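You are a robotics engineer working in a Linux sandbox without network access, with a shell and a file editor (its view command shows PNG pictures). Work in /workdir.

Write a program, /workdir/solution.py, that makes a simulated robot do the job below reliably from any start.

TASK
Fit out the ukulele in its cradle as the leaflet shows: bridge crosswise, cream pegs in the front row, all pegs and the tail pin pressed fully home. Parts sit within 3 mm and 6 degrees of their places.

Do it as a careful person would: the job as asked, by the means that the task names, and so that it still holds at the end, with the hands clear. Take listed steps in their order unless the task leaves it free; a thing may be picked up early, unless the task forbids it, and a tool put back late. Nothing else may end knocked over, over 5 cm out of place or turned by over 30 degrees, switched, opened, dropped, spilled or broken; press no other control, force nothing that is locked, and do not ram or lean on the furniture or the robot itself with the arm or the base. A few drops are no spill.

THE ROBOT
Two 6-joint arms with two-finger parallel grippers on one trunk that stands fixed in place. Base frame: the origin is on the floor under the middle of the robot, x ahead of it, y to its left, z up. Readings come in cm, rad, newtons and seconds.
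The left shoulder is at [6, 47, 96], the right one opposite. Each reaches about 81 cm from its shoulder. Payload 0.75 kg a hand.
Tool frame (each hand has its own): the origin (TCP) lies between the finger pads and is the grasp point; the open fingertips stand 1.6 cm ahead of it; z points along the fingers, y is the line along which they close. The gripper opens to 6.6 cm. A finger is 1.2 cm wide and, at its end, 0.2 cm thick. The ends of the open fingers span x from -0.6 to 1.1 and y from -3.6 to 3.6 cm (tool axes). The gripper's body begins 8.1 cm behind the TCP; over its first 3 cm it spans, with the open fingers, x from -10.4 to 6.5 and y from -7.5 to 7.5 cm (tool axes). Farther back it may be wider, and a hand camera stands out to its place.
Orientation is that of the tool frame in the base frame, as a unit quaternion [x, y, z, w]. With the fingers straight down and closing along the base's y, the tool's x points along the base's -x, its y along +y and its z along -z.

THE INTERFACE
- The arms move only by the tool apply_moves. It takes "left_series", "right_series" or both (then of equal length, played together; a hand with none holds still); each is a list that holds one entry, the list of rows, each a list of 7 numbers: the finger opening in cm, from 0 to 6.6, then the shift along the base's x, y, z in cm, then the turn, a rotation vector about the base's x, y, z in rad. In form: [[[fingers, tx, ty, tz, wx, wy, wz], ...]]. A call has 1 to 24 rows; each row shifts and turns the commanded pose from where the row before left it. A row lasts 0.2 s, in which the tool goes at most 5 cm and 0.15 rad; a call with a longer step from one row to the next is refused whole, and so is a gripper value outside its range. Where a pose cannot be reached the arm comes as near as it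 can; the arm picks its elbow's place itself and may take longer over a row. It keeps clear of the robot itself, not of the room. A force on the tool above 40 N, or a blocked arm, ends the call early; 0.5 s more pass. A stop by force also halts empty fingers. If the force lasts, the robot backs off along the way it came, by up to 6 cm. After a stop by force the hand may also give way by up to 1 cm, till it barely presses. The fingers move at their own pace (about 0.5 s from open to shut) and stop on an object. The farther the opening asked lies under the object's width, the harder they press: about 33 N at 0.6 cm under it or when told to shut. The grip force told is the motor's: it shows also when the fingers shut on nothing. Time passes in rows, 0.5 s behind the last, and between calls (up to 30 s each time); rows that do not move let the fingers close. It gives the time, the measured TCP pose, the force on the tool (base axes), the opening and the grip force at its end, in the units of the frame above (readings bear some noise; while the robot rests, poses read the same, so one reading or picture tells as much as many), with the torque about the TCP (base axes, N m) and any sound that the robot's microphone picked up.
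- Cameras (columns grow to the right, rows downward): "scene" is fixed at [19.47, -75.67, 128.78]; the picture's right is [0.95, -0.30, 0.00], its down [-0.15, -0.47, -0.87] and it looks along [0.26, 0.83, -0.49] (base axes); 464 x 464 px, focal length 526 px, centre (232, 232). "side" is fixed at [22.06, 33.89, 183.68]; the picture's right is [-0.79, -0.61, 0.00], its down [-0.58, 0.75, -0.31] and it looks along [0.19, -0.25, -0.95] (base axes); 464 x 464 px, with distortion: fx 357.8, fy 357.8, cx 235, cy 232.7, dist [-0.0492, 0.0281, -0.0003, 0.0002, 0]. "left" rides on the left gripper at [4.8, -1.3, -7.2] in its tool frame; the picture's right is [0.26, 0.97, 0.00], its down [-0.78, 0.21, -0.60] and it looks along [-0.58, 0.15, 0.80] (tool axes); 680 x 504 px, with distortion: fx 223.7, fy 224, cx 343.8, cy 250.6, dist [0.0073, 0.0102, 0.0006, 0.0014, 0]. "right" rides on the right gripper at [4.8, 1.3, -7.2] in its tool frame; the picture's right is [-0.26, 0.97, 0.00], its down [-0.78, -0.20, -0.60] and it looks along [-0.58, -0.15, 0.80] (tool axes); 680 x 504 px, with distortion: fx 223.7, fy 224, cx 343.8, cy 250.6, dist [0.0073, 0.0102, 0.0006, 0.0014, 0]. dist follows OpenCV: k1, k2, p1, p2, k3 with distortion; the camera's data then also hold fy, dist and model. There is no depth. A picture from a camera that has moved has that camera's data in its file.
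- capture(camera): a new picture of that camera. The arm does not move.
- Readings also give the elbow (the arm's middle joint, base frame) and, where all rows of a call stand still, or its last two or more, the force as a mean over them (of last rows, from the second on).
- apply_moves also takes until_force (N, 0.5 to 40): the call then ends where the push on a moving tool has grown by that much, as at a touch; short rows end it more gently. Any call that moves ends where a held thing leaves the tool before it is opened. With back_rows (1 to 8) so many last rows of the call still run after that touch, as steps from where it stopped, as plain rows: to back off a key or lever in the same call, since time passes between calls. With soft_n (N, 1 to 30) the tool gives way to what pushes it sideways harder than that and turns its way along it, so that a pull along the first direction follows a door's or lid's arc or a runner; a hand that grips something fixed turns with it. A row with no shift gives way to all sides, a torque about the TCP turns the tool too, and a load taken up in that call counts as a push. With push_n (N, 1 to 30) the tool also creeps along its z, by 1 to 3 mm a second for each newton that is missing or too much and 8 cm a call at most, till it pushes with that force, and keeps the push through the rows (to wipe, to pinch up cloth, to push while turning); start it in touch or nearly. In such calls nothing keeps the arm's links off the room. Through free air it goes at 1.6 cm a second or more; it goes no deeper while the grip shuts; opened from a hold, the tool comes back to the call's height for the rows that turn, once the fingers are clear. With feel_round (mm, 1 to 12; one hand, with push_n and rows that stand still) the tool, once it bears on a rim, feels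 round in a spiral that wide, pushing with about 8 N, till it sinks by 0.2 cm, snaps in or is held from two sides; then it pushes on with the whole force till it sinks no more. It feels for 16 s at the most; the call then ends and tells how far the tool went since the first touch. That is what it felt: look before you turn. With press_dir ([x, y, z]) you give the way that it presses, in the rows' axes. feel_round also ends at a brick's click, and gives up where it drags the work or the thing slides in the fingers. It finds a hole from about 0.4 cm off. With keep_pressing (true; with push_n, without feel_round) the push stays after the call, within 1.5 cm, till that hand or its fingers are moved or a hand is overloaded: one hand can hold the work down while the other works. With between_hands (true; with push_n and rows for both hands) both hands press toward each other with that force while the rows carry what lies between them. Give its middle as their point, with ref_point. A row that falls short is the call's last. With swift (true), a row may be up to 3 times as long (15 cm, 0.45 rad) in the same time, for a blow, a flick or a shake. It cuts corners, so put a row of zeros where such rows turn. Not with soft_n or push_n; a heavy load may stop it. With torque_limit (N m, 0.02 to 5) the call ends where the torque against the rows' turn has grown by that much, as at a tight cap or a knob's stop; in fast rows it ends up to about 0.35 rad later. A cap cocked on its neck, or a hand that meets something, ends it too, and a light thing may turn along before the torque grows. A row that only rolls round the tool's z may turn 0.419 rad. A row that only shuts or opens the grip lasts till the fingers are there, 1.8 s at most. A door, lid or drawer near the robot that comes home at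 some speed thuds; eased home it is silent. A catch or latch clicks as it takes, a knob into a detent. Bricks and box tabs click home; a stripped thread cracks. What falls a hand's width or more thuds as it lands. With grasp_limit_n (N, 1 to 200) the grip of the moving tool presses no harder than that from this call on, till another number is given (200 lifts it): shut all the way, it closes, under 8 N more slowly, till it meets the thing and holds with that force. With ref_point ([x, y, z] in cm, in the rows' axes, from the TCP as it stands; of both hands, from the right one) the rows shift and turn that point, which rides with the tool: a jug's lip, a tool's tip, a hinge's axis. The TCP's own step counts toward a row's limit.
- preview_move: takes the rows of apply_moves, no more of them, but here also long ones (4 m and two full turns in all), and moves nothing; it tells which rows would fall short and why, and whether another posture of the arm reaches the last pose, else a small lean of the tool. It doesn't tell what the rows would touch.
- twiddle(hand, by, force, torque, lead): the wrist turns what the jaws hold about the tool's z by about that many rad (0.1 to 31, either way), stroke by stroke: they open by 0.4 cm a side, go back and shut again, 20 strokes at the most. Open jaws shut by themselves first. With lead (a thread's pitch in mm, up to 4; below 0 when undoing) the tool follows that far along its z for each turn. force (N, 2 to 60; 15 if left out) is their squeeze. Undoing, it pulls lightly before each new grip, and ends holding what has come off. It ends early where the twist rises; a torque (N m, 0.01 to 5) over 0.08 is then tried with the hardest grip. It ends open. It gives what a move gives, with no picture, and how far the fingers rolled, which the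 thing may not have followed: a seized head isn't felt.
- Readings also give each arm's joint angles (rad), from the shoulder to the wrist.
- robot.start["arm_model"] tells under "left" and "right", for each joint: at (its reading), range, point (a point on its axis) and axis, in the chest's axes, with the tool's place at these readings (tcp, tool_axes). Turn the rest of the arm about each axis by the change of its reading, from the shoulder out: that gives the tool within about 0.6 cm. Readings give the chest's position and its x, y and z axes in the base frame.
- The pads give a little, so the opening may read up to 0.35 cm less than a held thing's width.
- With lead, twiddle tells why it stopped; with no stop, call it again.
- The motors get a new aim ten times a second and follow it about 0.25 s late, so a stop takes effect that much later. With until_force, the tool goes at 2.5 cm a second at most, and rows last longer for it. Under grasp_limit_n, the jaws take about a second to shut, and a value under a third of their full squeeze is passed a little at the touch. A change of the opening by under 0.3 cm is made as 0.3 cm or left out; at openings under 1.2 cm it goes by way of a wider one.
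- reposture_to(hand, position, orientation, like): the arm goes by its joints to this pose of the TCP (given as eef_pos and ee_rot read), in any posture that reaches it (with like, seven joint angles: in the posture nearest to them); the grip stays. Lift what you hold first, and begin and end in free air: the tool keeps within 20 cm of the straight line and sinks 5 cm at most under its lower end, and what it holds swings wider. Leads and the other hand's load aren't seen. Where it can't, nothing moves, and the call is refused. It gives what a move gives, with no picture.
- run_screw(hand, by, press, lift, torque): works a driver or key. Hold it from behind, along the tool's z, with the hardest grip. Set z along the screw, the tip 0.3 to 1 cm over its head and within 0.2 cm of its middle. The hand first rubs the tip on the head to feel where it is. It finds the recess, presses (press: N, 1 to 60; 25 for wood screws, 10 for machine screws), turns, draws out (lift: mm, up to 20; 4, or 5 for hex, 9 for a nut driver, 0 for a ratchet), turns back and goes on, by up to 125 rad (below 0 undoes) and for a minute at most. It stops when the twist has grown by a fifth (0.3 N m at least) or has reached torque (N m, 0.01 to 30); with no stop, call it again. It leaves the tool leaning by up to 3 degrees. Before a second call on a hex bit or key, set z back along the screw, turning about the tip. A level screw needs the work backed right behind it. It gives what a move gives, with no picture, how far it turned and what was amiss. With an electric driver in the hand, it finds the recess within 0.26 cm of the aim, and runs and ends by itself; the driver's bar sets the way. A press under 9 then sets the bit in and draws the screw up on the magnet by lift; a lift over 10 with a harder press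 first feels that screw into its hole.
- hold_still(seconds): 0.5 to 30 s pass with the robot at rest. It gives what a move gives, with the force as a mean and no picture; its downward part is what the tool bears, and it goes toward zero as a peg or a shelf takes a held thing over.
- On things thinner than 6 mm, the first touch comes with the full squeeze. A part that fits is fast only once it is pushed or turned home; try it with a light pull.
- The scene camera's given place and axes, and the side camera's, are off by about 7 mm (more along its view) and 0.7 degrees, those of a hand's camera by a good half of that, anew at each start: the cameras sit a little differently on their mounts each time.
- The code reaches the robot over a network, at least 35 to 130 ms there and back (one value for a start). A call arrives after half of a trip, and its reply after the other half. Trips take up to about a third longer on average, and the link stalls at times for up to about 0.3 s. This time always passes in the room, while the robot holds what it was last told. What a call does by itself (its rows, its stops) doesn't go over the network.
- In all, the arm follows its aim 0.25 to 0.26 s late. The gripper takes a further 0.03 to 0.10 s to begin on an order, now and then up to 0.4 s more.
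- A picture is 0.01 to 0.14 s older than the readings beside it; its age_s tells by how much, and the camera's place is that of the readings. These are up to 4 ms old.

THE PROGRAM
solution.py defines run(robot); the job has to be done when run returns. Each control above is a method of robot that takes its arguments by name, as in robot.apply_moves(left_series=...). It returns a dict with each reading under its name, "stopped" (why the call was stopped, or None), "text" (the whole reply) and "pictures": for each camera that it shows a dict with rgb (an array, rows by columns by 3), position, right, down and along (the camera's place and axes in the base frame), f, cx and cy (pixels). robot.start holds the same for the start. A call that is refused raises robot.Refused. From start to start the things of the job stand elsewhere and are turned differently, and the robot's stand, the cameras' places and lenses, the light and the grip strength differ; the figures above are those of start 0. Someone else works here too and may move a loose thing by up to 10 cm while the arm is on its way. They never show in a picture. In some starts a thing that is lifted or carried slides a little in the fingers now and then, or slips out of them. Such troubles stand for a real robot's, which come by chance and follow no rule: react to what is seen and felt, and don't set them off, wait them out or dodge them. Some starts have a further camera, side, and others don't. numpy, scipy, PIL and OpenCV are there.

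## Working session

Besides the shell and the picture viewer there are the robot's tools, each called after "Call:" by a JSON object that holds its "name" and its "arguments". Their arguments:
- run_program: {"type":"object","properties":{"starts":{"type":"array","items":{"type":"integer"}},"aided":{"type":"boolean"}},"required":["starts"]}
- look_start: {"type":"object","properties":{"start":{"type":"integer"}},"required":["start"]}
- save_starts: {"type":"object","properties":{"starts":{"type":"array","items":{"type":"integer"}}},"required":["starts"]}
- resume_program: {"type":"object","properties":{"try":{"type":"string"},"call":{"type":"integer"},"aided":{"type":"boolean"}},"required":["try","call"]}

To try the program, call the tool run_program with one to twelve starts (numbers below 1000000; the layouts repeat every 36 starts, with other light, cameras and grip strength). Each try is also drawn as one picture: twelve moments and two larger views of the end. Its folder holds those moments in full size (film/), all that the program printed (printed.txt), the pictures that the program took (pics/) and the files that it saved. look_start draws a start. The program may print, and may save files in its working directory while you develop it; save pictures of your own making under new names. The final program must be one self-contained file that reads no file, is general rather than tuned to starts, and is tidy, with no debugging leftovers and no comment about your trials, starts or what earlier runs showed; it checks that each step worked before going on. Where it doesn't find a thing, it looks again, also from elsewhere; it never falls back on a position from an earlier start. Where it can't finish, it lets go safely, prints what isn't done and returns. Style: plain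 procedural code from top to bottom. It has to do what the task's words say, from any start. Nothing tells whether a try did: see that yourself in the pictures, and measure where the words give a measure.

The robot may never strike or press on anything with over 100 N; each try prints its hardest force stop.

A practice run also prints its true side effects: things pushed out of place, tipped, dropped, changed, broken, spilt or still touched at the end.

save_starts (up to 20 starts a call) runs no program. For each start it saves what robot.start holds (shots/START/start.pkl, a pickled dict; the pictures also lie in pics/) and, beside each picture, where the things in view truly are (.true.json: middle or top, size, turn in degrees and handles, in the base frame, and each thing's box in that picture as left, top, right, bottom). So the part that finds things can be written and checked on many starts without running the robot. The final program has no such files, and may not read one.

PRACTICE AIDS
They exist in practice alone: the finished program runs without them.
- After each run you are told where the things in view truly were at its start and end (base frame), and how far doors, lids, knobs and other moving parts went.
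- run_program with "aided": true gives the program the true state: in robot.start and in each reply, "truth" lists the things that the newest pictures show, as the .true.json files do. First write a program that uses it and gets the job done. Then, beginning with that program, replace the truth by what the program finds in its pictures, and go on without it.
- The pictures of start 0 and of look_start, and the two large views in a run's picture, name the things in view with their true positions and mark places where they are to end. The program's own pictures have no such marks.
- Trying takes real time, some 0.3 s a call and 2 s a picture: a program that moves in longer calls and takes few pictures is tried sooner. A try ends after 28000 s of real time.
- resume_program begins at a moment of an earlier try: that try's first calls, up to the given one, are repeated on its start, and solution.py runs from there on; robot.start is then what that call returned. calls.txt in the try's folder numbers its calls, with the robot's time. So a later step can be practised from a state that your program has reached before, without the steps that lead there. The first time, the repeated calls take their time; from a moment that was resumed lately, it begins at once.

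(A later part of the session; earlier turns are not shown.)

```bash
cd /workdir; mkdir -p v; cat > /tmp/a.py <<'E'
import json,glob,pickle,numpy as np
from PIL import Image
for s in range(40):
    th={}
    for f in sorted(glob.glob(f'shots/{s}/pics/*.true.json')):
        for t in json.load(open(f))['things']:
            th[(t['name'],tuple(t['centre']))]=t
    st=pickle.load(open(f'shots/{s}/start.pkl','rb'))
    print(s,list(st['pictures']),st['left_eef_pos'],st['right_eef_pos'],st['chest position'],st['chest axes'][0], st['pictures']['scene']['position'])
    print('   ',' | '.join(f"{k[0].split()[-1][:5] if 'peg' not in k[0] else k[0][0]} {k[1]} {t['yaw']:.0f}"+(f" t{t['tilt']}" if t['tilt'] else '') for k,t in sorted(th.items())))
E
python3 /tmp/a.py
python3 -c "
from PIL import Image
for c in ['scene','left','side']:
    im=Image.open(f'shots/0/pics/000_{c}.png'); im.resize((im.width*3,im.height*3),Image.LANCZOS).save(f'v/s0_{c}.png')
"
```

```text
0 ['scene', 'right', 'left', 'side'] [26.46, 11.99, 108.5] [26.8, -11.15, 107.6] [0.01, 0.01, 96.0] [1.0, 0.0, 0.0] [ 19.47 -75.67 128.78]
    nut (44.7, 30.6, 74.9) -119 | b (47.5, -30.5, 76.3) -90 | b (47.5, -25.5, 76.3) -90 | b (47.5, -20.5, 76.3) -90 | b (47.5, -15.5, 76.3) -90 | pin (44.7, -35.5, 76.0) -90 | saddl (44.0, 43.5, 75.4) -90 | c (42.0, -30.5, 76.3) -90 | c (42.0, -25.5, 76.3) -90 | c (42.0, -20.5, 76.3) -90 | c (42.0, -15.5, 76.3) -90 | fretb (46.8, 6.0, 75.2) -92 t18 | sound (57.1, 50.2, 74.9) 24 | medal (38.5, 27.2, 74.7) 134 | medal (40.4, 20.6, 74.7) 155
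1 ['scene', 'right', 'left', 'side'] [39.1, 14.83, 96.83] [36.73, -20.04, 99.69] [0.01, -0.01, 96.0] [1.0, 0.0, 0.0] [ 19.7  133.45 119.67]
    nut (38.1, 28.9, 74.9) -16 | b (47.5, -30.5, 76.3) -90 | b (47.5, -25.5, 76.3) -90 | b (47.5, -20.5, 76.3) -90 | b (47.5, -15.5, 76.3) -90 | pin (44.7, -35.5, 76.0) -90 | saddl (44.0, 43.5, 75.4) -90 | c (42.0, -30.5, 76.3) -90 | c (42.0, -25.5, 76.3) -90 | c (42.0, -20.5, 76.3) -90 | c (42.0, -15.5, 76.3) -90 | fretb (44.1, 11.0, 75.1) -86 t2 | sound (65.4, 49.2, 74.9) 21 | medal (48.2, 48.1, 74.7) -58 | medal (54.6, 41.8, 74.7) 31 | body (61.0, 4.3, 76.9) -90
2 ['scene', 'right', 'left', 'side'] [33.6, 11.07, 101.17] [36.98, -19.56, 103.66] [-0.0, 0.0, 96.01] [1.0, 0.0, 0.0] [  3.04  88.31 122.37]
    nut (45.6, 32.1, 74.9) 87 | b (47.5, -30.5, 76.3) -90 | b (47.5, -25.5, 76.3) -90 | b (47.5, -20.5, 76.3) -90 | b (47.5, -15.5, 76.3) -90 | pin (44.7, -35.5, 76.0) -90 | saddl (44.0, 43.5, 75.4) -90 | c (42.0, -30.5, 76.3) -90 | c (42.0, -25.5, 76.3) -90 | c (42.0, -20.5, 76.3) -90 | c (42.0, -15.5, 76.3) -90 | fretb (41.1, 3.0, 75.1) -93 t6 | sound (56.2, 44.7, 74.9) -178 | medal (41.7, 27.1, 74.7) -163 | medal (45.4, 52.0, 74.7) -44 | body (61.0, 4.3, 76.9) -90
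3 ['scene', 'right', 'left', 'side'] [35.18, 3.29, 96.71] [31.34, -32.89, 102.92] [0.01, -0.01, 95.99] [1.0, 0.0, 0.0] [  7.12 -97.61 109.75]
    nut (43.5, 18.9, 74.9) -2 | b (42.5, -45.5, 76.3) -90 | b (42.5, -40.5, 76.3) -90 | b (42.5, -35.5, 76.3) -90 | b (42.5, -30.5, 76.3) -90 | pin (39.7, -50.5, 76.0) -90 | saddl (39.0, 28.5, 75.4) -90 | c (37.0, -45.5, 76.3) -90 | c (37.0, -40.5, 76.3) -90 | c (37.0, -35.5, 76.3) -90 | c (37.0, -30.5, 76.3) -90 | fretb (42.5, -8.1, 75.1) -83 t11 | sound (55.8, 35.8, 74.9) 69 | medal (35.0, 4.2, 74.7) -10 | medal (40.9, 11.4, 74.7) -102 | body (56.0, -10.7, 76.9) -90
4 ['scene', 'right', 'left', 'side'] [35.08, 4.43, 96.81] [40.09, -41.55, 108.43] [-0.01, 0.01, 95.98] [1.0, 0.0, 0.0] [ 40.85  82.58 117.38]
    nut (43.3, 17.4, 74.9) 60 | b (42.5, -45.5, 76.3) -90 | b (42.5, -40.5, 76.3) -90 | b (42.5, -35.5, 76.3) -90 | b (42.5, -30.5, 76.3) -90 | pin (39.7, -50.5, 76.0) -90 | saddl (39.0, 28.5, 75.4) -90 | c (37.0, -45.5, 76.3) -90 | c (37.0, -40.5, 76.3) -90 | c (37.0, -35.5, 76.3) -90 | c (37.0, -30.5, 76.3) -90 | fretb (39.0, -4.3, 75.1) -96 t2 | sound (49.4, 32.3, 74.9) -75 | medal (42.2, 10.2, 74.7) -74 | medal (65.7, 28.5, 74.7) -8 | body (56.0, -10.7, 76.9) -90
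5 ['scene', 'right', 'left', 'side'] [35.25, 2.91, 96.71] [41.26, -39.68, 105.58] [0.0, 0.0, 95.98] [1.0, 0.0, 0.0] [ 27.13  86.66 109.53]
    nut (45.0, 32.2, 74.9) 78 | b (42.5, -45.5, 76.3) -90 | b (42.5, -40.5, 76.3) -90 | b (42.5, -35.5, 76.3) -90 | b (42.5, -30.5, 76.3) -90 | pin (39.7, -50.5, 76.0) -90 | saddl (39.0, 28.5, 75.4) -90 | c (37.0, -45.5, 76.3) -90 | c (37.0, -40.5, 76.3) -90 | c (37.0, -35.5, 76.3) -90 | c (37.0, -30.5, 76.3) -90 | fretb (40.5, -12.9, 75.0) -100 t3 | sound (54.9, 35.9, 74.9) -77 | medal (34.4, 17.2, 74.7) 146 | medal (42.8, 4.0, 74.7) 73 | body (56.0, -10.7, 76.9) -90
6 ['scene', 'right', 'left', 'side'] [35.38, 1.23, 96.73] [41.32, -36.98, 101.03] [0.0, 0.0, 95.99] [1.0, 0.0, 0.0] [  36.69 -140.94  112.54]
    nut (44.2, -3.3, 74.9) -16 | b (42.5, -45.5, 76.3) -90 | b (42.5, -40.5, 76.3) -90 | b (42.5, -35.5, 76.3) -90 | b (42.5, -30.5, 76.3) -90 | pin (39.7, -50.5, 76.0) -90 | saddl (39.0, 28.5, 75.4) -90 | c (37.0, -45.5, 76.3) -90 | c (37.0, -40.5, 76.3) -90 | c (37.0, -35.5, 76.3) -90 | c (37.0, -30.5, 76.3) -90 | fretb (37.8, -8.6, 75.2) -87 | sound (64.4, 32.7, 74.9) -106 | medal (39.6, -22.0, 74.7) -81 | medal (49.1, 26.3, 74.7) -125 | body (56.0, -10.7, 76.9) -90
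7 ['scene', 'right', 'left', 'side'] [35.36, 2.08, 96.67] [38.52, -37.33, 105.08] [-0.02, -0.02, 96.0] [1.0, 0.0, 0.0] [ 12.12 117.69 118.75]
    nut (34.5, 37.6, 74.9) 65 | b (42.5, -45.5, 76.3) -90 | b (42.5, -40.5, 76.3) -90 | b (42.5, -35.5, 76.3) -90 | b (42.5, -30.5, 76.3) -90 | pin (39.7, -50.5, 76.0) -90 | saddl (39.0, 28.5, 75.4) -90 | c (37.0, -45.5, 76.3) -90 | c (37.0, -40.5, 76.3) -90 | c (37.0, -35.5, 76.3) -90 | c (37.0, -30.5, 76.3) -90 | fretb (41.4, -3.7, 75.0) -83 t3 | sound (64.8, 31.1, 74.9) 120 | medal (40.0, 15.9, 74.7) -67 | medal (42.2, 40.0, 74.7) -56 | body (56.0, -10.7, 76.9) -90
8 ['scene', 'right', 'left', 'side'] [26.43, 11.92, 107.4] [35.62, -21.95, 105.48] [-0.0, -0.01, 96.0] [1.0, 0.0004, 0.0] [  5.45  89.84 126.37]
    nut (40.6, 26.9, 74.9) 179 | b (47.5, -30.5, 76.3) -90 | b (47.5, -25.5, 76.3) -90 | b (47.5, -20.5, 76.3) -90 | b (47.5, -15.5, 76.3) -90 | pin (44.8, -35.5, 76.0) -90 | saddl (44.0, 43.5, 75.4) -90 | c (42.0, -30.5, 76.3) -90 | c (42.0, -25.5, 76.3) -90 | c (42.0, -20.5, 76.3) -90 | c (42.0, -15.5, 76.3) -90 | fretb (44.1, -0.6, 75.2) -82 t2 | sound (63.6, 47.3, 74.9) 161 | medal (37.3, 40.3, 74.7) 129 | medal (46.2, 23.5, 74.7) -115
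9 ['scene', 'right', 'left', 'side'] [35.31, 2.73, 99.75] [40.89, -40.33, 108.62] [0.01, 0.0, 96.01] [1.0, 0.0, 0.0] [  9.68 -92.12 131.07]
    nut (32.0, 2.8, 74.9) 46 | b (42.5, -45.5, 76.3) -90 | b (42.5, -40.5, 76.3) -90 | b (42.5, -35.5, 76.3) -90 | b (42.5, -30.5, 76.3) -90 | pin (39.7, -50.5, 76.0) -90 | saddl (39.0, 28.5, 75.4) -90 | c (37.0, -45.5, 76.3) -90 | c (37.0, -40.5, 76.3) -90 | c (37.0, -35.5, 76.3) -90 | c (37.0, -30.5, 76.3) -90 | fretb (41.2, -14.3, 75.1) -75 t12 | sound (54.6, 35.7, 74.9) 128 | medal (32.1, -19.8, 74.7) 117 | medal (33.8, 21.1, 74.7) 8 | body (56.0, -10.7, 76.9) -90
10 ['scene', 'right', 'left', 'side'] [28.95, 2.06, 104.38] [34.69, -27.87, 107.1] [0.0, 0.0, 95.98] [1.0, 0.0, 0.0] [ 18.49  82.1  126.06]
    nut (38.4, 38.6, 74.9) 161 | b (42.5, -45.5, 76.3) -90 | b (42.5, -40.5, 76.3) -90 | b (42.5, -35.5, 76.3) -90 | b (42.5, -30.5, 76.3) -90 | pin (39.7, -50.5, 76.0) -90 | saddl (39.0, 28.5, 75.4) -90 | c (37.0, -45.5, 76.3) -90 | c (37.0, -40.5, 76.3) -90 | c (37.0, -35.5, 76.3) -90 | c (37.0, -30.5, 76.3) -90 | fretb (38.7, -8.9, 75.2) -96 | sound (55.0, 38.2, 74.9) 159 | medal (48.5, 24.6, 74.7) 148 | medal (60.6, 22.3, 74.7) -90 | body (56.0, -10.7, 76.9) -90
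11 ['scene', 'right', 'left', 'side'] [35.23, 3.08, 96.75] [33.53, -30.89, 103.77] [-0.0, -0.0, 95.99] [1.0, 0.0, 0.0] [ -2.69 -94.81 107.43]
    nut (44.0, 37.9, 74.9) 154 | b (42.5, -45.5, 76.3) -90 | b (42.5, -40.5, 76.3) -90 | b (42.5, -35.5, 76.3) -90 | b (42.5, -30.5, 76.3) -90 | pin (39.7, -50.5, 76.0) -90 | saddl (39.0, 28.5, 75.4) -90 | c (37.0, -45.5, 76.3) -90 | c (37.0, -40.5, 76.3) -90 | c (37.0, -35.5, 76.3) -90 | c (37.0, -30.5, 76.3) -90 | fretb (37.7, -9.0, 75.2) -90 | sound (59.8, 34.7, 74.9) -180 | medal (37.4, 15.5, 74.7) -98 | medal (43.5, 2.1, 74.7) -137 | body (56.0, -10.7, 76.9) -90
12 ['scene', 'right', 'left', 'side'] [28.6, 4.59, 105.55] [38.94, -38.62, 103.81] [0.0, 0.0, 95.99] [1.0, 0.0, 0.0] [  21.23 -133.6   127.99]
    nut (44.1, 16.9, 74.9) -127 | b (42.5, -45.5, 76.3) -90 | b (42.5, -40.5, 76.3) -90 | b (42.5, -35.5, 76.3) -90 | b (42.5, -30.5, 76.3) -90 | pin (39.7, -50.5, 76.0) -90 | saddl (39.0, 28.5, 75.4) -90 | c (37.0, -45.5, 76.3) -90 | c (37.0, -40.5, 76.3) -90 | c (37.0, -35.5, 76.3) -90 | c (37.0, -30.5, 76.3) -90 | fretb (34.3, -8.7, 75.0) -90 t15 | sound (49.8, 39.8, 74.9) -83 | medal (33.4, 15.9, 74.7) -68 | medal (43.4, -11.3, 74.7) -21 | body (56.0, -10.7, 76.9) -90
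13 ['scene', 'right', 'left', 'side'] [32.89, 13.23, 105.17] [32.62, -13.73, 106.01] [-0.0, -0.0, 96.02] [1.0, 0.0, 0.0] [ 44.35  96.44 127.74]
    nut (51.2, 43.3, 74.9) 60 | b (47.5, -30.5, 76.3) -90 | b (47.5, -25.5, 76.3) -90 | b (47.5, -20.5, 76.3) -90 | b (47.5, -15.5, 76.3) -90 | pin (44.7, -35.5, 76.0) -90 | saddl (44.0, 43.5, 75.4) -90 | c (42.0, -30.5, 76.3) -90 | c (42.0, -25.5, 76.3) -90 | c (42.0, -20.5, 76.3) -90 | c (42.0, -15.5, 76.3) -90 | fretb (47.3, 1.8, 75.0) -100 t3 | sound (66.3, 46.6, 74.9) -100 | medal (40.5, 21.6, 74.7) 61 | medal (52.2, 53.8, 74.7) -113 | body (61.0, 4.3, 76.9) -90
14 ['scene', 'right', 'left', 'side'] [35.36, -0.16, 96.71] [33.12, -25.49, 106.39] [-0.02, -0.0, 95.99] [1.0, 0.0004, 0.0] [ 20.9   93.58 109.18]
    nut (42.1, 13.4, 74.9) 163 | b (42.5, -45.5, 76.3) -90 | b (42.5, -40.5, 76.3) -90 | b (42.5, -35.5, 76.3) -90 | b (42.5, -30.5, 76.3) -90 | pin (39.8, -50.5, 76.0) -90 | saddl (39.0, 28.5, 75.4) -90 | c (37.0, -45.5, 76.3) -90 | c (37.0, -40.5, 76.3) -90 | c (37.0, -35.5, 76.3) -90 | c (37.0, -30.5, 76.3) -90 | fretb (40.2, -8.8, 75.2) -98 | sound (42.6, 40.7, 74.9) -29 | medal (32.5, 28.7, 74.7) 96 | medal (33.4, 7.7, 74.7) -108 | body (56.0, -10.7, 76.9) -90
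15 ['scene', 'right', 'left', 'side'] [29.04, 0.05, 104.08] [35.81, -38.84, 109.46] [-0.01, -0.01, 95.98] [1.0, 0.0, 0.0] [  -1.51 -131.91  132.3 ]
    nut (32.1, 5.4, 74.9) 111 | b (37.5, -50.5, 76.3) -90 | b (37.5, -45.5, 76.3) -90 | b (37.5, -40.5, 76.3) -90 | b (37.5, -35.5, 76.3) -90 | pin (34.7, -55.5, 76.0) -90 | saddl (34.0, 23.5, 75.4) -90 | c (32.0, -50.5, 76.3) -90 | c (32.0, -45.5, 76.3) -90 | c (32.0, -40.5, 76.3) -90 | c (32.0, -35.5, 76.3) -90 | fretb (37.9, -13.8, 74.9) -90 t13 | sound (48.1, 33.4, 74.9) -132 | medal (35.5, 0.0, 74.7) -25 | medal (55.7, 17.8, 74.7) -132 | body (51.0, -15.7, 76.9) -90
16 ['scene', 'right', 'left', 'side'] [32.85, 13.35, 105.47] [36.06, -21.17, 104.3] [-0.01, -0.01, 96.0] [1.0, 0.0, 0.0] [ 20.11 118.88 142.73]
    nut (38.6, 20.5, 74.9) 175 | b (47.5, -30.5, 76.3) -90 | b (47.5, -25.5, 76.3) -90 | b (47.5, -20.5, 76.3) -90 | b (47.5, -15.5, 76.3) -90 | pin (44.7, -35.5, 76.0) -90 | saddl (44.0, 43.5, 75.4) -90 | c (42.0, -30.5, 76.3) -90 | c (42.0, -25.5, 76.3) -90 | c (42.0, -20.5, 76.3) -90 | c (42.0, -15.5, 76.3) -90 | fretb (42.9, 6.1, 75.2) -94 | sound (63.8, 42.1, 74.9) -91 | medal (43.5, 24.3, 74.7) -150 | medal (49.3, 15.1, 74.7) 93 | body (61.0, 4.3, 76.9) -90
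17 ['scene', 'right', 'left', 'side'] [35.03, 5.05, 96.78] [37.42, -29.8, 101.12] [0.01, -0.01, 96.0] [1.0, 0.0, 0.0] [  6.56 -90.12 128.47]
    nut (44.9, 17.2, 74.9) -156 | b (42.5, -45.5, 76.3) -90 | b (42.5, -40.5, 76.3) -90 | b (42.5, -35.5, 76.3) -90 | b (42.5, -30.5, 76.3) -90 | pin (39.7, -50.5, 76.0) -90 | saddl (39.0, 28.5, 75.4) -90 | c (37.0, -45.5, 76.3) -90 | c (37.0, -40.5, 76.3) -90 | c (37.0, -35.5, 76.3) -90 | c (37.0, -30.5, 76.3) -90 | fretb (37.8, -3.9, 75.1) -86 t2 | sound (63.8, 37.8, 74.9) 22 | medal (44.0, -6.0, 74.7) 60 | medal (44.2, 39.1, 74.7) -13 | body (56.0, -10.7, 76.9) -90
18 ['scene', 'right', 'left', 'side'] [35.37, 1.07, 96.62] [37.91, -42.36, 100.4] [-0.01, 0.0, 96.0] [1.0, 0.0, 0.0] [  13.99 -133.69  114.14]
    nut (46.7, 23.1, 74.9) 160 | b (42.5, -45.5, 76.3) -90 | b (42.5, -40.5, 76.3) -90 | b (42.5, -35.5, 76.3) -90 | b (42.5, -30.5, 76.3) -90 | pin (39.7, -50.5, 76.0) -90 | saddl (39.0, 28.5, 75.4) -90 | c (37.0, -45.5, 76.3) -90 | c (37.0, -40.5, 76.3) -90 | c (37.0, -35.5, 76.3) -90 | c (37.0, -30.5, 76.3) -90 | fretb (38.4, -13.1, 75.1) -88 t2 | sound (65.8, 28.6, 74.9) -107 | medal (39.5, 38.0, 74.7) 94 | medal (41.1, 11.7, 74.7) 62 | body (56.0, -10.7, 76.9) -90
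19 ['scene', 'right', 'left', 'side'] [34.93, 5.75, 103.12] [41.79, -33.03, 100.25] [0.0, 0.01, 96.03] [1.0, 0.0, 0.0] [ -1.48 -87.4  120.32]
    nut (48.4, 19.9, 74.9) 90 | b (42.5, -45.5, 76.3) -90 | b (42.5, -40.5, 76.3) -90 | b (42.5, -35.5, 76.3) -90 | b (42.5, -30.5, 76.3) -90 | pin (39.7, -50.5, 76.0) -90 | saddl (39.0, 28.5, 75.4) -90 | c (37.0, -45.5, 76.3) -90 | c (37.0, -40.5, 76.3) -90 | c (37.0, -35.5, 76.3) -90 | c (37.0, -30.5, 76.3) -90 | fretb (39.2, -8.3, 75.2) -67 | sound (69.0, 31.6, 74.9) -84 | medal (36.4, 5.8, 74.7) -59 | medal (38.5, 11.8, 74.7) -110 | body (56.0, -10.7, 76.9) -90
20 ['scene', 'right', 'left', 'side'] [35.39, 1.01, 96.64] [35.99, -31.01, 103.91] [0.0, 0.01, 95.99] [1.0, 0.0, 0.0] [  6.21 -89.44 120.64]
    nut (46.2, 28.3, 74.9) 29 | b (42.5, -45.5, 76.3) -90 | b (42.5, -40.5, 76.3) -90 | b (42.5, -35.5, 76.3) -90 | b (42.5, -30.5, 76.3) -90 | pin (39.7, -50.5, 76.0) -90 | saddl (39.0, 28.5, 75.4) -90 | c (37.0, -45.5, 76.3) -90 | c (37.0, -40.5, 76.3) -90 | c (37.0, -35.5, 76.3) -90 | c (37.0, -30.5, 76.3) -90 | fretb (40.0, -8.9, 75.2) -111 | sound (60.9, 35.9, 74.9) 22 | medal (39.7, 10.2, 74.7) -74 | medal (43.2, 15.4, 74.7) 93 | body (56.0, -10.7, 76.9) -90
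21 ['scene', 'right', 'left', 'side'] [35.38, 1.44, 96.77] [35.23, -36.02, 103.6] [0.02, 0.01, 95.98] [1.0, 0.0, 0.0] [  9.97 -93.01 114.8 ]
    nut (41.8, 9.6, 74.9) 49 | b (42.5, -45.5, 76.3) -90 | b (42.5, -40.5, 76.3) -90 | b (42.5, -35.5, 76.3) -90 | b (42.5, -30.5, 76.3) -90 | pin (39.7, -50.5, 76.0) -90 | saddl (39.0, 28.5, 75.4) -90 | c (37.0, -45.5, 76.3) -90 | c (37.0, -40.5, 76.3) -90 | c (37.0, -35.5, 76.3) -90 | c (37.0, -30.5, 76.3) -90 | fretb (41.6, -12.4, 75.0) -94 t3 | sound (58.4, 32.6, 74.9) 178 | medal (33.1, -5.6, 74.7) -31 | medal (36.6, 16.0, 74.7) 161 | body (56.0, -10.7, 76.9) -90
22 ['scene', 'right', 'left', 'side'] [35.41, 1.51, 96.74] [38.56, -33.47, 100.22] [0.01, -0.01, 96.0] [1.0, 0.0, 0.0] [  13.32 -126.86  129.75]
    nut (64.0, 22.8, 74.9) -25 | b (42.5, -45.5, 76.3) -90 | b (42.5, -40.5, 76.3) -90 | b (42.5, -35.5, 76.3) -90 | b (42.5, -30.5, 76.3) -90 | pin (39.7, -50.5, 76.0) -90 | saddl (39.0, 28.5, 75.4) -90 | c (37.0, -45.5, 76.3) -90 | c (37.0, -40.5, 76.3) -90 | c (37.0, -35.5, 76.3) -90 | c (37.0, -30.5, 76.3) -90 | fretb (38.7, -4.2, 75.1) -89 t2 | sound (57.2, 38.2, 74.9) -133 | medal (37.6, -22.1, 74.7) 54 | medal (39.6, 16.1, 74.7) -118 | body (56.0, -10.7, 76.9) -90
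23 ['scene', 'right', 'left', 'side'] [31.75, 15.74, 107.53] [36.84, -19.77, 99.05] [-0.0, -0.01, 96.0] [1.0, 0.0, 0.0] [ 42.36  93.31 130.23]
    nut (47.4, 50.6, 74.9) -1 | b (47.5, -30.5, 76.3) -90 | b (47.5, -25.5, 76.3) -90 | b (47.5, -20.5, 76.3) -90 | b (47.5, -15.5, 76.3) -90 | pin (44.7, -35.5, 76.0) -90 | saddl (44.0, 43.5, 75.4) -90 | c (42.0, -30.5, 76.3) -90 | c (42.0, -25.5, 76.3) -90 | c (42.0, -20.5, 76.3) -90 | c (42.0, -15.5, 76.3) -90 | fretb (43.2, 6.3, 75.2) -82 | sound (66.5, 45.1, 74.9) -33 | medal (44.6, -9.8, 74.7) -68 | medal (45.3, 30.2, 74.7) -36 | body (61.0, 4.3, 76.9) -90
24 ['scene', 'right', 'left', 'side'] [35.37, 0.1, 96.73] [35.99, -28.91, 100.72] [-0.0, 0.01, 95.99] [1.0, 0.0, 0.0] [ 10.56 -89.47 114.75]
    nut (43.8, -3.6, 74.9) 124 | b (42.5, -45.5, 76.3) -90 | b (42.5, -40.5, 76.3) -90 | b (42.5, -35.5, 76.3) -90 | b (42.5, -30.5, 76.3) -90 | pin (39.7, -50.5, 76.0) -90 | saddl (39.0, 28.5, 75.4) -90 | c (37.0, -45.5, 76.3) -90 | c (37.0, -40.5, 76.3) -90 | c (37.0, -35.5, 76.3) -90 | c (37.0, -30.5, 76.3) -90 | fretb (38.5, -8.5, 75.2) -90 | sound (53.6, 36.5, 74.9) -39 | medal (32.3, -1.6, 74.7) -21 | medal (35.8, 8.8, 74.7) 45 | body (56.0, -10.7, 76.9) -90
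25 ['scene', 'right', 'left', 'side'] [35.38, 2.56, 100.79] [38.73, -36.69, 107.2] [0.01, 0.0, 96.0] [1.0, 0.0, 0.0] [ 13.27 119.72 124.65]
    nut (42.8, 10.8, 74.9) -63 | b (42.5, -45.5, 76.3) -90 | b (42.5, -40.5, 76.3) -90 | b (42.5, -35.5, 76.3) -90 | b (42.5, -30.5, 76.3) -90 | pin (39.7, -50.5, 76.0) -90 | saddl (39.0, 28.5, 75.4) -90 | c (37.0, -45.5, 76.3) -90 | c (37.0, -40.5, 76.3) -90 | c (37.0, -35.5, 76.3) -90 | c (37.0, -30.5, 76.3) -90 | fretb (34.9, -0.6, 75.1) -94 t19 | sound (62.1, 37.6, 74.9) 39 | medal (33.5, -16.3, 74.7) -145 | medal (49.5, 39.2, 74.7) 59 | body (56.0, -10.7, 76.9) -90
26 ['scene', 'right', 'left', 'side'] [35.4, -0.18, 96.71] [42.18, -41.77, 108.33] [0.0, 0.01, 95.99] [1.0, 0.0, 0.0] [  35.65 -100.69  107.14]
    nut (38.4, 9.3, 74.9) -74 | b (42.5, -45.5, 76.3) -90 | b (42.5, -40.5, 76.3) -90 | b (42.5, -35.5, 76.3) -90 | b (42.5, -30.5, 76.3) -90 | pin (39.7, -50.5, 76.0) -90 | saddl (39.0, 28.5, 75.4) -90 | c (37.0, -45.5, 76.3) -90 | c (37.0, -40.5, 76.3) -90 | c (37.0, -35.5, 76.3) -90 | c (37.0, -30.5, 76.3) -90 | fretb (34.9, -12.4, 75.0) -88 t3 | sound (63.4, 32.5, 74.9) -65 | medal (37.4, 3.2, 74.7) -79 | medal (52.7, 43.1, 74.7) 131 | body (56.0, -10.7, 76.9) -90
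27 ['scene', 'right', 'left', 'side'] [34.72, 6.87, 102.05] [35.74, -21.73, 106.83] [0.02, 0.01, 95.99] [1.0, 0.0, 0.0] [  9.17 -79.53 105.93]
    nut (37.2, 29.7, 74.9) -23 | b (47.5, -35.5, 76.3) -90 | b (47.5, -30.5, 76.3) -90 | b (47.5, -25.5, 76.3) -90 | b (47.5, -20.5, 76.3) -90 | pin (44.7, -40.5, 76.0) -90 | saddl (44.0, 38.5, 75.4) -90 | c (42.0, -35.5, 76.3) -90 | c (42.0, -30.5, 76.3) -90 | c (42.0, -25.5, 76.3) -90 | c (42.0, -20.5, 76.3) -90 | fretb (43.2, 2.0, 75.2) -111 | sound (62.6, 39.1, 74.9) -132 | medal (47.9, 22.8, 74.7) -126 | medal (50.9, 46.7, 74.7) 142 | body (61.0, -0.7, 76.9) -90
28 ['scene', 'right', 'left', 'side'] [28.61, 4.74, 103.88] [41.94, -32.32, 106.04] [0.01, -0.0, 96.01] [1.0, 0.0, 0.0] [ 24.38 121.44 126.34]
    nut (63.8, 25.9, 74.9) -115 | b (42.5, -45.5, 76.3) -90 | b (42.5, -40.5, 76.3) -90 | b (42.5, -35.5, 76.3) -90 | b (42.5, -30.5, 76.3) -90 | pin (39.7, -50.5, 76.0) -90 | saddl (39.0, 28.5, 75.4) -90 | c (37.0, -45.5, 76.3) -90 | c (37.0, -40.5, 76.3) -90 | c (37.0, -35.5, 76.3) -90 | c (37.0, -30.5, 76.3) -90 | fretb (41.5, -12.4, 75.0) -77 t15 | sound (65.9, 36.1, 74.9) 100 | medal (36.2, 10.5, 74.7) 11 | medal (38.7, 4.4, 74.7) 85 | body (56.0, -10.7, 76.9) -90
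29 ['scene', 'right', 'left', 'side'] [28.62, 4.64, 105.2] [33.17, -29.72, 106.49] [0.01, -0.01, 95.99] [1.0, 0.0, 0.0] [ 13.26  90.01 113.83]
    nut (44.4, 43.9, 74.9) 81 | b (42.5, -40.5, 76.3) -90 | b (42.5, -35.5, 76.3) -90 | b (42.5, -30.5, 76.3) -90 | b (42.5, -25.5, 76.3) -90 | pin (39.7, -45.5, 76.0) -90 | saddl (39.0, 33.5, 75.4) -90 | c (37.0, -40.5, 76.3) -90 | c (37.0, -35.5, 76.3) -90 | c (37.0, -30.5, 76.3) -90 | c (37.0, -25.5, 76.3) -90 | fretb (39.5, -10.0, 75.2) -87 t2 | sound (53.1, 33.7, 74.9) 129 | medal (33.7, 4.9, 74.7) -111 | medal (36.1, 20.0, 74.7) 68 | body (56.0, -5.7, 76.9) -90
30 ['scene', 'right', 'left', 'side'] [35.39, 0.4, 96.72] [39.31, -44.54, 101.69] [-0.01, 0.0, 96.0] [1.0, 0.0, 0.0] [ 23.51  81.69 111.48]
    nut (40.8, 5.5, 74.9) 145 | b (42.5, -45.5, 76.3) -90 | b (42.5, -40.5, 76.3) -90 | b (42.5, -35.5, 76.3) -90 | b (42.5, -30.5, 76.3) -90 | pin (39.7, -50.5, 76.0) -90 | saddl (39.0, 28.5, 75.4) -90 | c (37.0, -45.5, 76.3) -90 | c (37.0, -40.5, 76.3) -90 | c (37.0, -35.5, 76.3) -90 | c (37.0, -30.5, 76.3) -90 | fretb (35.8, -8.4, 75.2) -85 | sound (63.7, 26.9, 74.9) -9 | medal (49.8, 36.1, 74.7) -8 | medal (52.1, 26.1, 74.7) -89 | body (56.0, -10.7, 76.9) -90
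31 ['scene', 'right', 'left', 'side'] [35.34, -1.43, 96.5] [29.01, -38.77, 101.23] [0.01, -0.02, 96.0] [1.0, 0.0, 0.0] [ 16.88 110.99 113.63]
    nut (40.6, 30.8, 74.9) 2 | b (37.5, -50.5, 76.3) -90 | b (37.5, -45.5, 76.3) -90 | b (37.5, -40.5, 76.3) -90 | b (37.5, -35.5, 76.3) -90 | pin (34.7, -55.5, 76.0) -90 | saddl (34.0, 23.5, 75.4) -90 | c (32.0, -50.5, 76.3) -90 | c (32.0, -45.5, 76.3) -90 | c (32.0, -40.5, 76.3) -90 | c (32.0, -35.5, 76.3) -90 | fretb (34.8, -2.3, 75.1) -72 t4 | sound (64.5, 21.9, 74.9) 38 | medal (44.8, 23.9, 74.7) 177 | medal (52.0, 23.8, 74.7) -148 | body (51.0, -15.7, 76.9) -90
32 ['scene', 'right', 'left', 'side'] [27.22, 10.12, 107.97] [36.41, -20.59, 99.35] [-0.01, 0.01, 95.99] [1.0, 0.0, 0.0] [ 45.48 -83.77 125.62]
    nut (47.0, 24.9, 74.9) -6 | b (47.5, -30.5, 76.3) -90 | b (47.5, -25.5, 76.3) -90 | b (47.5, -20.5, 76.3) -90 | b (47.5, -15.5, 76.3) -90 | pin (44.7, -35.5, 76.0) -90 | saddl (44.0, 43.5, 75.4) -90 | c (42.0, -30.5, 76.3) -90 | c (42.0, -25.5, 76.3) -90 | c (42.0, -20.5, 76.3) -90 | c (42.0, -15.5, 76.3) -90 | fretb (44.8, 6.1, 75.2) -87 | sound (71.2, 44.0, 74.9) -123 | medal (37.8, 8.0, 74.7) 1 | medal (39.3, 24.3, 74.7) -101
33 ['scene', 'right', 'left', 'side'] [32.62, 13.79, 102.29] [26.22, -12.39, 108.72] [-0.01, 0.01, 95.97] [1.0, 0.0, 0.0] [ 15.35 -79.45 108.61]
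    nut (41.9, 33.5, 74.9) 25 | b (47.5, -30.5, 76.3) -90 | b (47.5, -25.5, 76.3) -90 | b (47.5, -20.5, 76.3) -90 | b (47.5, -15.5, 76.3) -90 | pin (44.7, -35.5, 76.0) -90 | saddl (44.0, 43.5, 75.4) -90 | c (42.0, -30.5, 76.3) -90 | c (42.0, -25.5, 76.3) -90 | c (42.0, -20.5, 76.3) -90 | c (42.0, -15.5, 76.3) -90 | fretb (42.5, -0.3, 75.2) -78 t3 | sound (65.4, 46.4, 74.9) 117 | medal (45.2, 26.8, 74.7) -136 | medal (52.4, 37.4, 74.7) 124 | body (61.0, 4.3, 76.9) -90
34 ['scene', 'right', 'left', 'side'] [35.04, 5.02, 96.77] [33.77, -32.42, 104.79] [-0.01, 0.0, 95.99] [1.0, 0.0, 0.0] [ 12.98 -94.31 114.08]
    nut (43.6, 5.1, 74.9) -18 | b (42.5, -45.5, 76.3) -90 | b (42.5, -40.5, 76.3) -90 | b (42.5, -35.5, 76.3) -90 | b (42.5, -30.5, 76.3) -90 | pin (39.7, -50.5, 76.0) -90 | saddl (39.0, 28.5, 75.4) -90 | c (37.0, -45.5, 76.3) -90 | c (37.0, -40.5, 76.3) -90 | c (37.0, -35.5, 76.3) -90 | c (37.0, -30.5, 76.3) -90 | fretb (42.2, -9.2, 74.9) -100 t3 | sound (59.1, 30.7, 74.9) -14 | medal (33.5, 5.6, 74.7) -25 | medal (38.6, 8.7, 74.7) -98 | body (56.0, -10.7, 76.9) -90
35 ['scene', 'right', 'left', 'side'] [28.98, 1.83, 104.75] [36.17, -35.56, 108.49] [0.0, -0.0, 95.98] [1.0, 0.0, 0.0] [  2.04 -89.44 111.22]
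    nut (39.2, 15.5, 74.9) -74 | b (42.5, -45.5, 76.3) -90 | b (42.5, -40.5, 76.3) -90 | b (42.5, -35.5, 76.3) -90 | b (42.5, -30.5, 76.3) -90 | pin (39.7, -50.5, 76.0) -90 | saddl (39.0, 28.5, 75.4) -90 | c (37.0, -45.5, 76.3) -90 | c (37.0, -40.5, 76.3) -90 | c (37.0, -35.5, 76.3) -90 | c (37.0, -30.5, 76.3) -90 | fretb (37.0, -1.8, 75.2) -98 t3 | sound (48.9, 28.4, 74.9) -88 | medal (44.0, 0.8, 74.7) -62 | medal (64.0, 29.8, 74.7) 12 | body (56.0, -10.7, 76.9) -90
36 ['scene', 'right', 'left', 'side'] [32.57, 14.01, 102.9] [37.56, -18.36, 100.12] [-0.01, -0.01, 96.0] [1.0, 0.0, 0.0] [ 16.52  95.06 128.8 ]
    nut (44.7, 30.6, 74.9) -119 | b (47.5, -30.5, 76.3) -90 | b (47.5, -25.5, 76.3) -90 | b (47.5, -20.5, 76.3) -90 | b (47.5, -15.5, 76.3) -90 | pin (44.7, -35.5, 76.0) -90 | saddl (44.0, 43.5, 75.4) -90 | c (42.0, -30.5, 76.3) -90 | c (42.0, -25.5, 76.3) -90 | c (42.0, -20.5, 76.3) -90 | c (42.0, -15.5, 76.3) -90 | fretb (46.8, 6.0, 75.2) -92 t18 | sound (57.1, 50.2, 74.9) 24 | medal (38.5, 27.2, 74.7) 134 | medal (40.4, 20.6, 74.7) 155 | body (61.0, 4.3, 76.9) -90
37 ['scene', 'right', 'left', 'side'] [32.72, 13.46, 99.58] [31.67, -15.83, 102.98] [-0.0, -0.02, 96.0] [1.0, 0.0004, 0.0] [  4.41  86.58 129.55]
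    nut (38.1, 28.9, 74.9) -16 | b (47.5, -30.5, 76.3) -90 | b (47.5, -25.5, 76.3) -90 | b (47.5, -20.5, 76.3) -90 | b (47.5, -15.5, 76.3) -90 | pin (44.8, -35.5, 76.0) -90 | saddl (44.0, 43.5, 75.4) -90 | c (42.0, -30.5, 76.3) -90 | c (42.0, -25.5, 76.3) -90 | c (42.0, -20.5, 76.3) -90 | c (42.0, -15.5, 76.3) -90 | fretb (44.1, 11.1, 75.1) -86 t2 | sound (65.4, 49.2, 74.9) 21 | medal (48.1, 48.1, 74.7) -58 | medal (54.6, 41.8, 74.7) 31 | body (61.0, 4.3, 76.9) -90
38 ['scene', 'right', 'left', 'side'] [33.86, 10.4, 103.08] [40.43, -23.34, 102.0] [0.02, 0.01, 95.99] [1.0, 0.0, 0.0] [   7.25 -113.73  113.47]
    nut (45.6, 32.1, 74.9) 87 | b (47.5, -30.5, 76.3) -90 | b (47.5, -25.5, 76.3) -90 | b (47.5, -20.5, 76.3) -90 | b (47.5, -15.5, 76.3) -90 | pin (44.7, -35.5, 76.0) -90 | saddl (44.0, 43.5, 75.4) -90 | c (42.0, -30.5, 76.3) -90 | c (42.0, -25.5, 76.3) -90 | c (42.0, -20.5, 76.3) -90 | c (42.0, -15.5, 76.3) -90 | fretb (41.1, 3.0, 75.1) -93 t6 | sound (56.2, 44.7, 74.9) -178 | medal (41.7, 27.1, 74.7) -163 | medal (45.4, 52.0, 74.7) -44 | body (61.0, 4.3, 76.9) -90
39 ['scene', 'right', 'left', 'side'] [34.88, 5.52, 96.76] [33.3, -25.37, 109.11] [-0.01, -0.01, 95.99] [1.0, 0.0004, 0.0] [ 13.17 -94.16 129.58]
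    nut (43.5, 18.9, 74.9) -2 | b (42.5, -45.5, 76.3) -90 | b (42.5, -40.5, 76.3) -90 | b (42.5, -35.5, 76.3) -90 | b (42.5, -30.5, 76.3) -90 | pin (39.8, -50.5, 76.0) -90 | saddl (39.0, 28.5, 75.4) -90 | c (37.0, -45.5, 76.3) -90 | c (37.0, -40.5, 76.3) -90 | c (37.0, -35.5, 76.3) -90 | c (37.0, -30.5, 76.3) -90 | fretb (42.5, -8.1, 75.1) -83 t11 | sound (55.8, 35.8, 74.9) 70 | medal (34.9, 4.3, 74.7) -10 | medal (40.9, 11.4, 74.7) -102 | body (56.0, -10.7, 76.9) -90
```

View /workdir/v/s0_scene.png

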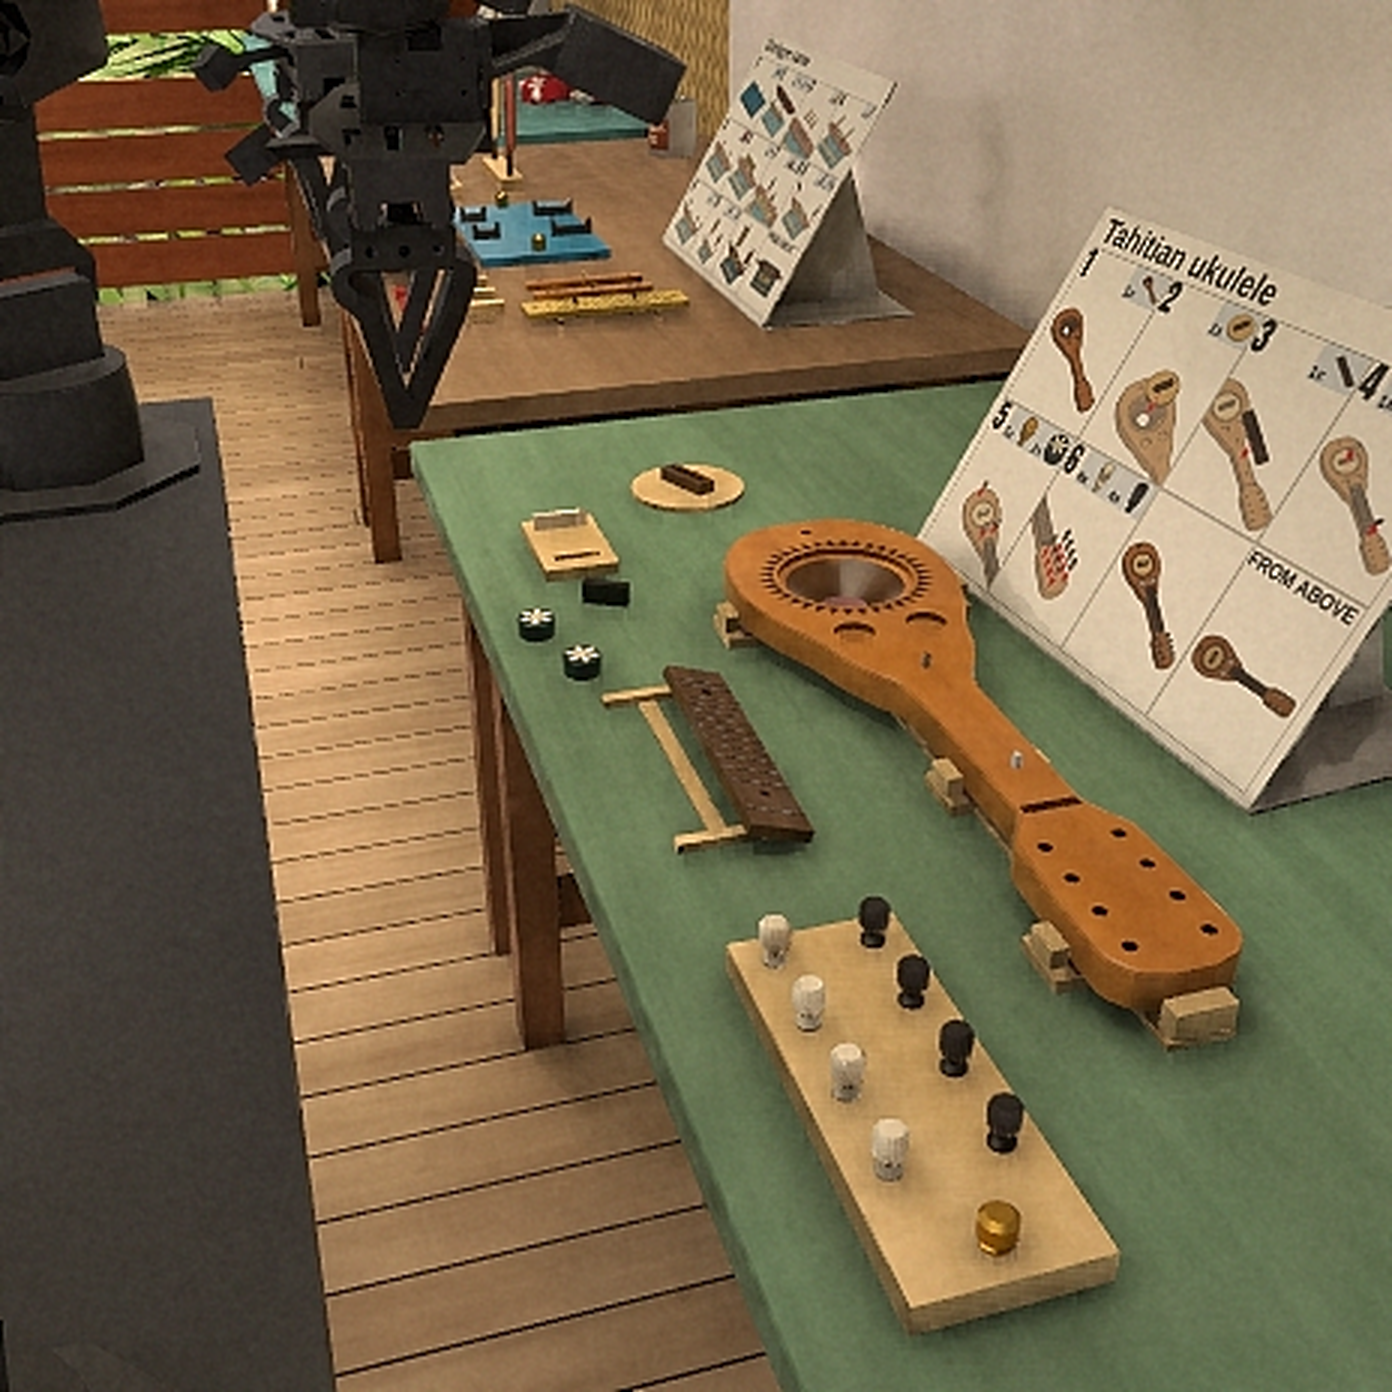

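```bash
cd /workdir; python3 -c "
from PIL import Image
for name,c,ss in [('a','scene',range(1,10)),('b','side',range(1,10))]:
    W=Image.new('RGB',(464*3,464*3))
    for i,s in enumerate(ss):
        W.paste(Image.open(f'shots/{s}/pics/000_{c}.png').resize((464,464)),(i%3*464,i//3*464))
    W.save(f'v/m_{name}.png')
"; python3 - <<'E'
import json
for t in json.load(open('/workdir/shots/1/pics/000_side.true.json'))['things']:
    if 'body' in t['name']: print(t)
for c in ['left','right','scene']:
  for t in json.load(open(f'/workdir/shots/1/pics/000_{c}.true.json'))['things']:
    if 'body' in t['name']: print(t)
E
```

```text
{'name': 'ukulele body', 'centre': [61.0, 4.3, 76.9], 'size': [57.5, 16.8, 3.5], 'yaw': -90.0, 'tilt': 0, 'foot_top_z': [75.2, 78.7], 'box': [140, 132, 256, 285]}
{'name': 'ukulele body', 'centre': [61.0, 4.3, 76.9], 'size': [57.5, 16.8, 3.5], 'yaw': -90.0, 'tilt': 0, 'foot_top_z': [75.2, 78.7], 'box': [170, 234, 415, 315]}
{'name': 'ukulele body', 'centre': [61.0, 4.3, 76.9], 'size': [57.5, 16.8, 3.5], 'yaw': -90.0, 'tilt': 0, 'foot_top_z': [75.2, 78.7], 'box': [355, 175, 704, 304]}
{'name': 'ukulele body', 'centre': [61.0, 4.3, 76.9], 'size': [57.5, 16.8, 3.5], 'yaw': -90.0, 'tilt': 0, 'foot_top_z': [75.2, 78.7], 'box': [124, 228, 242, 318]}
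```

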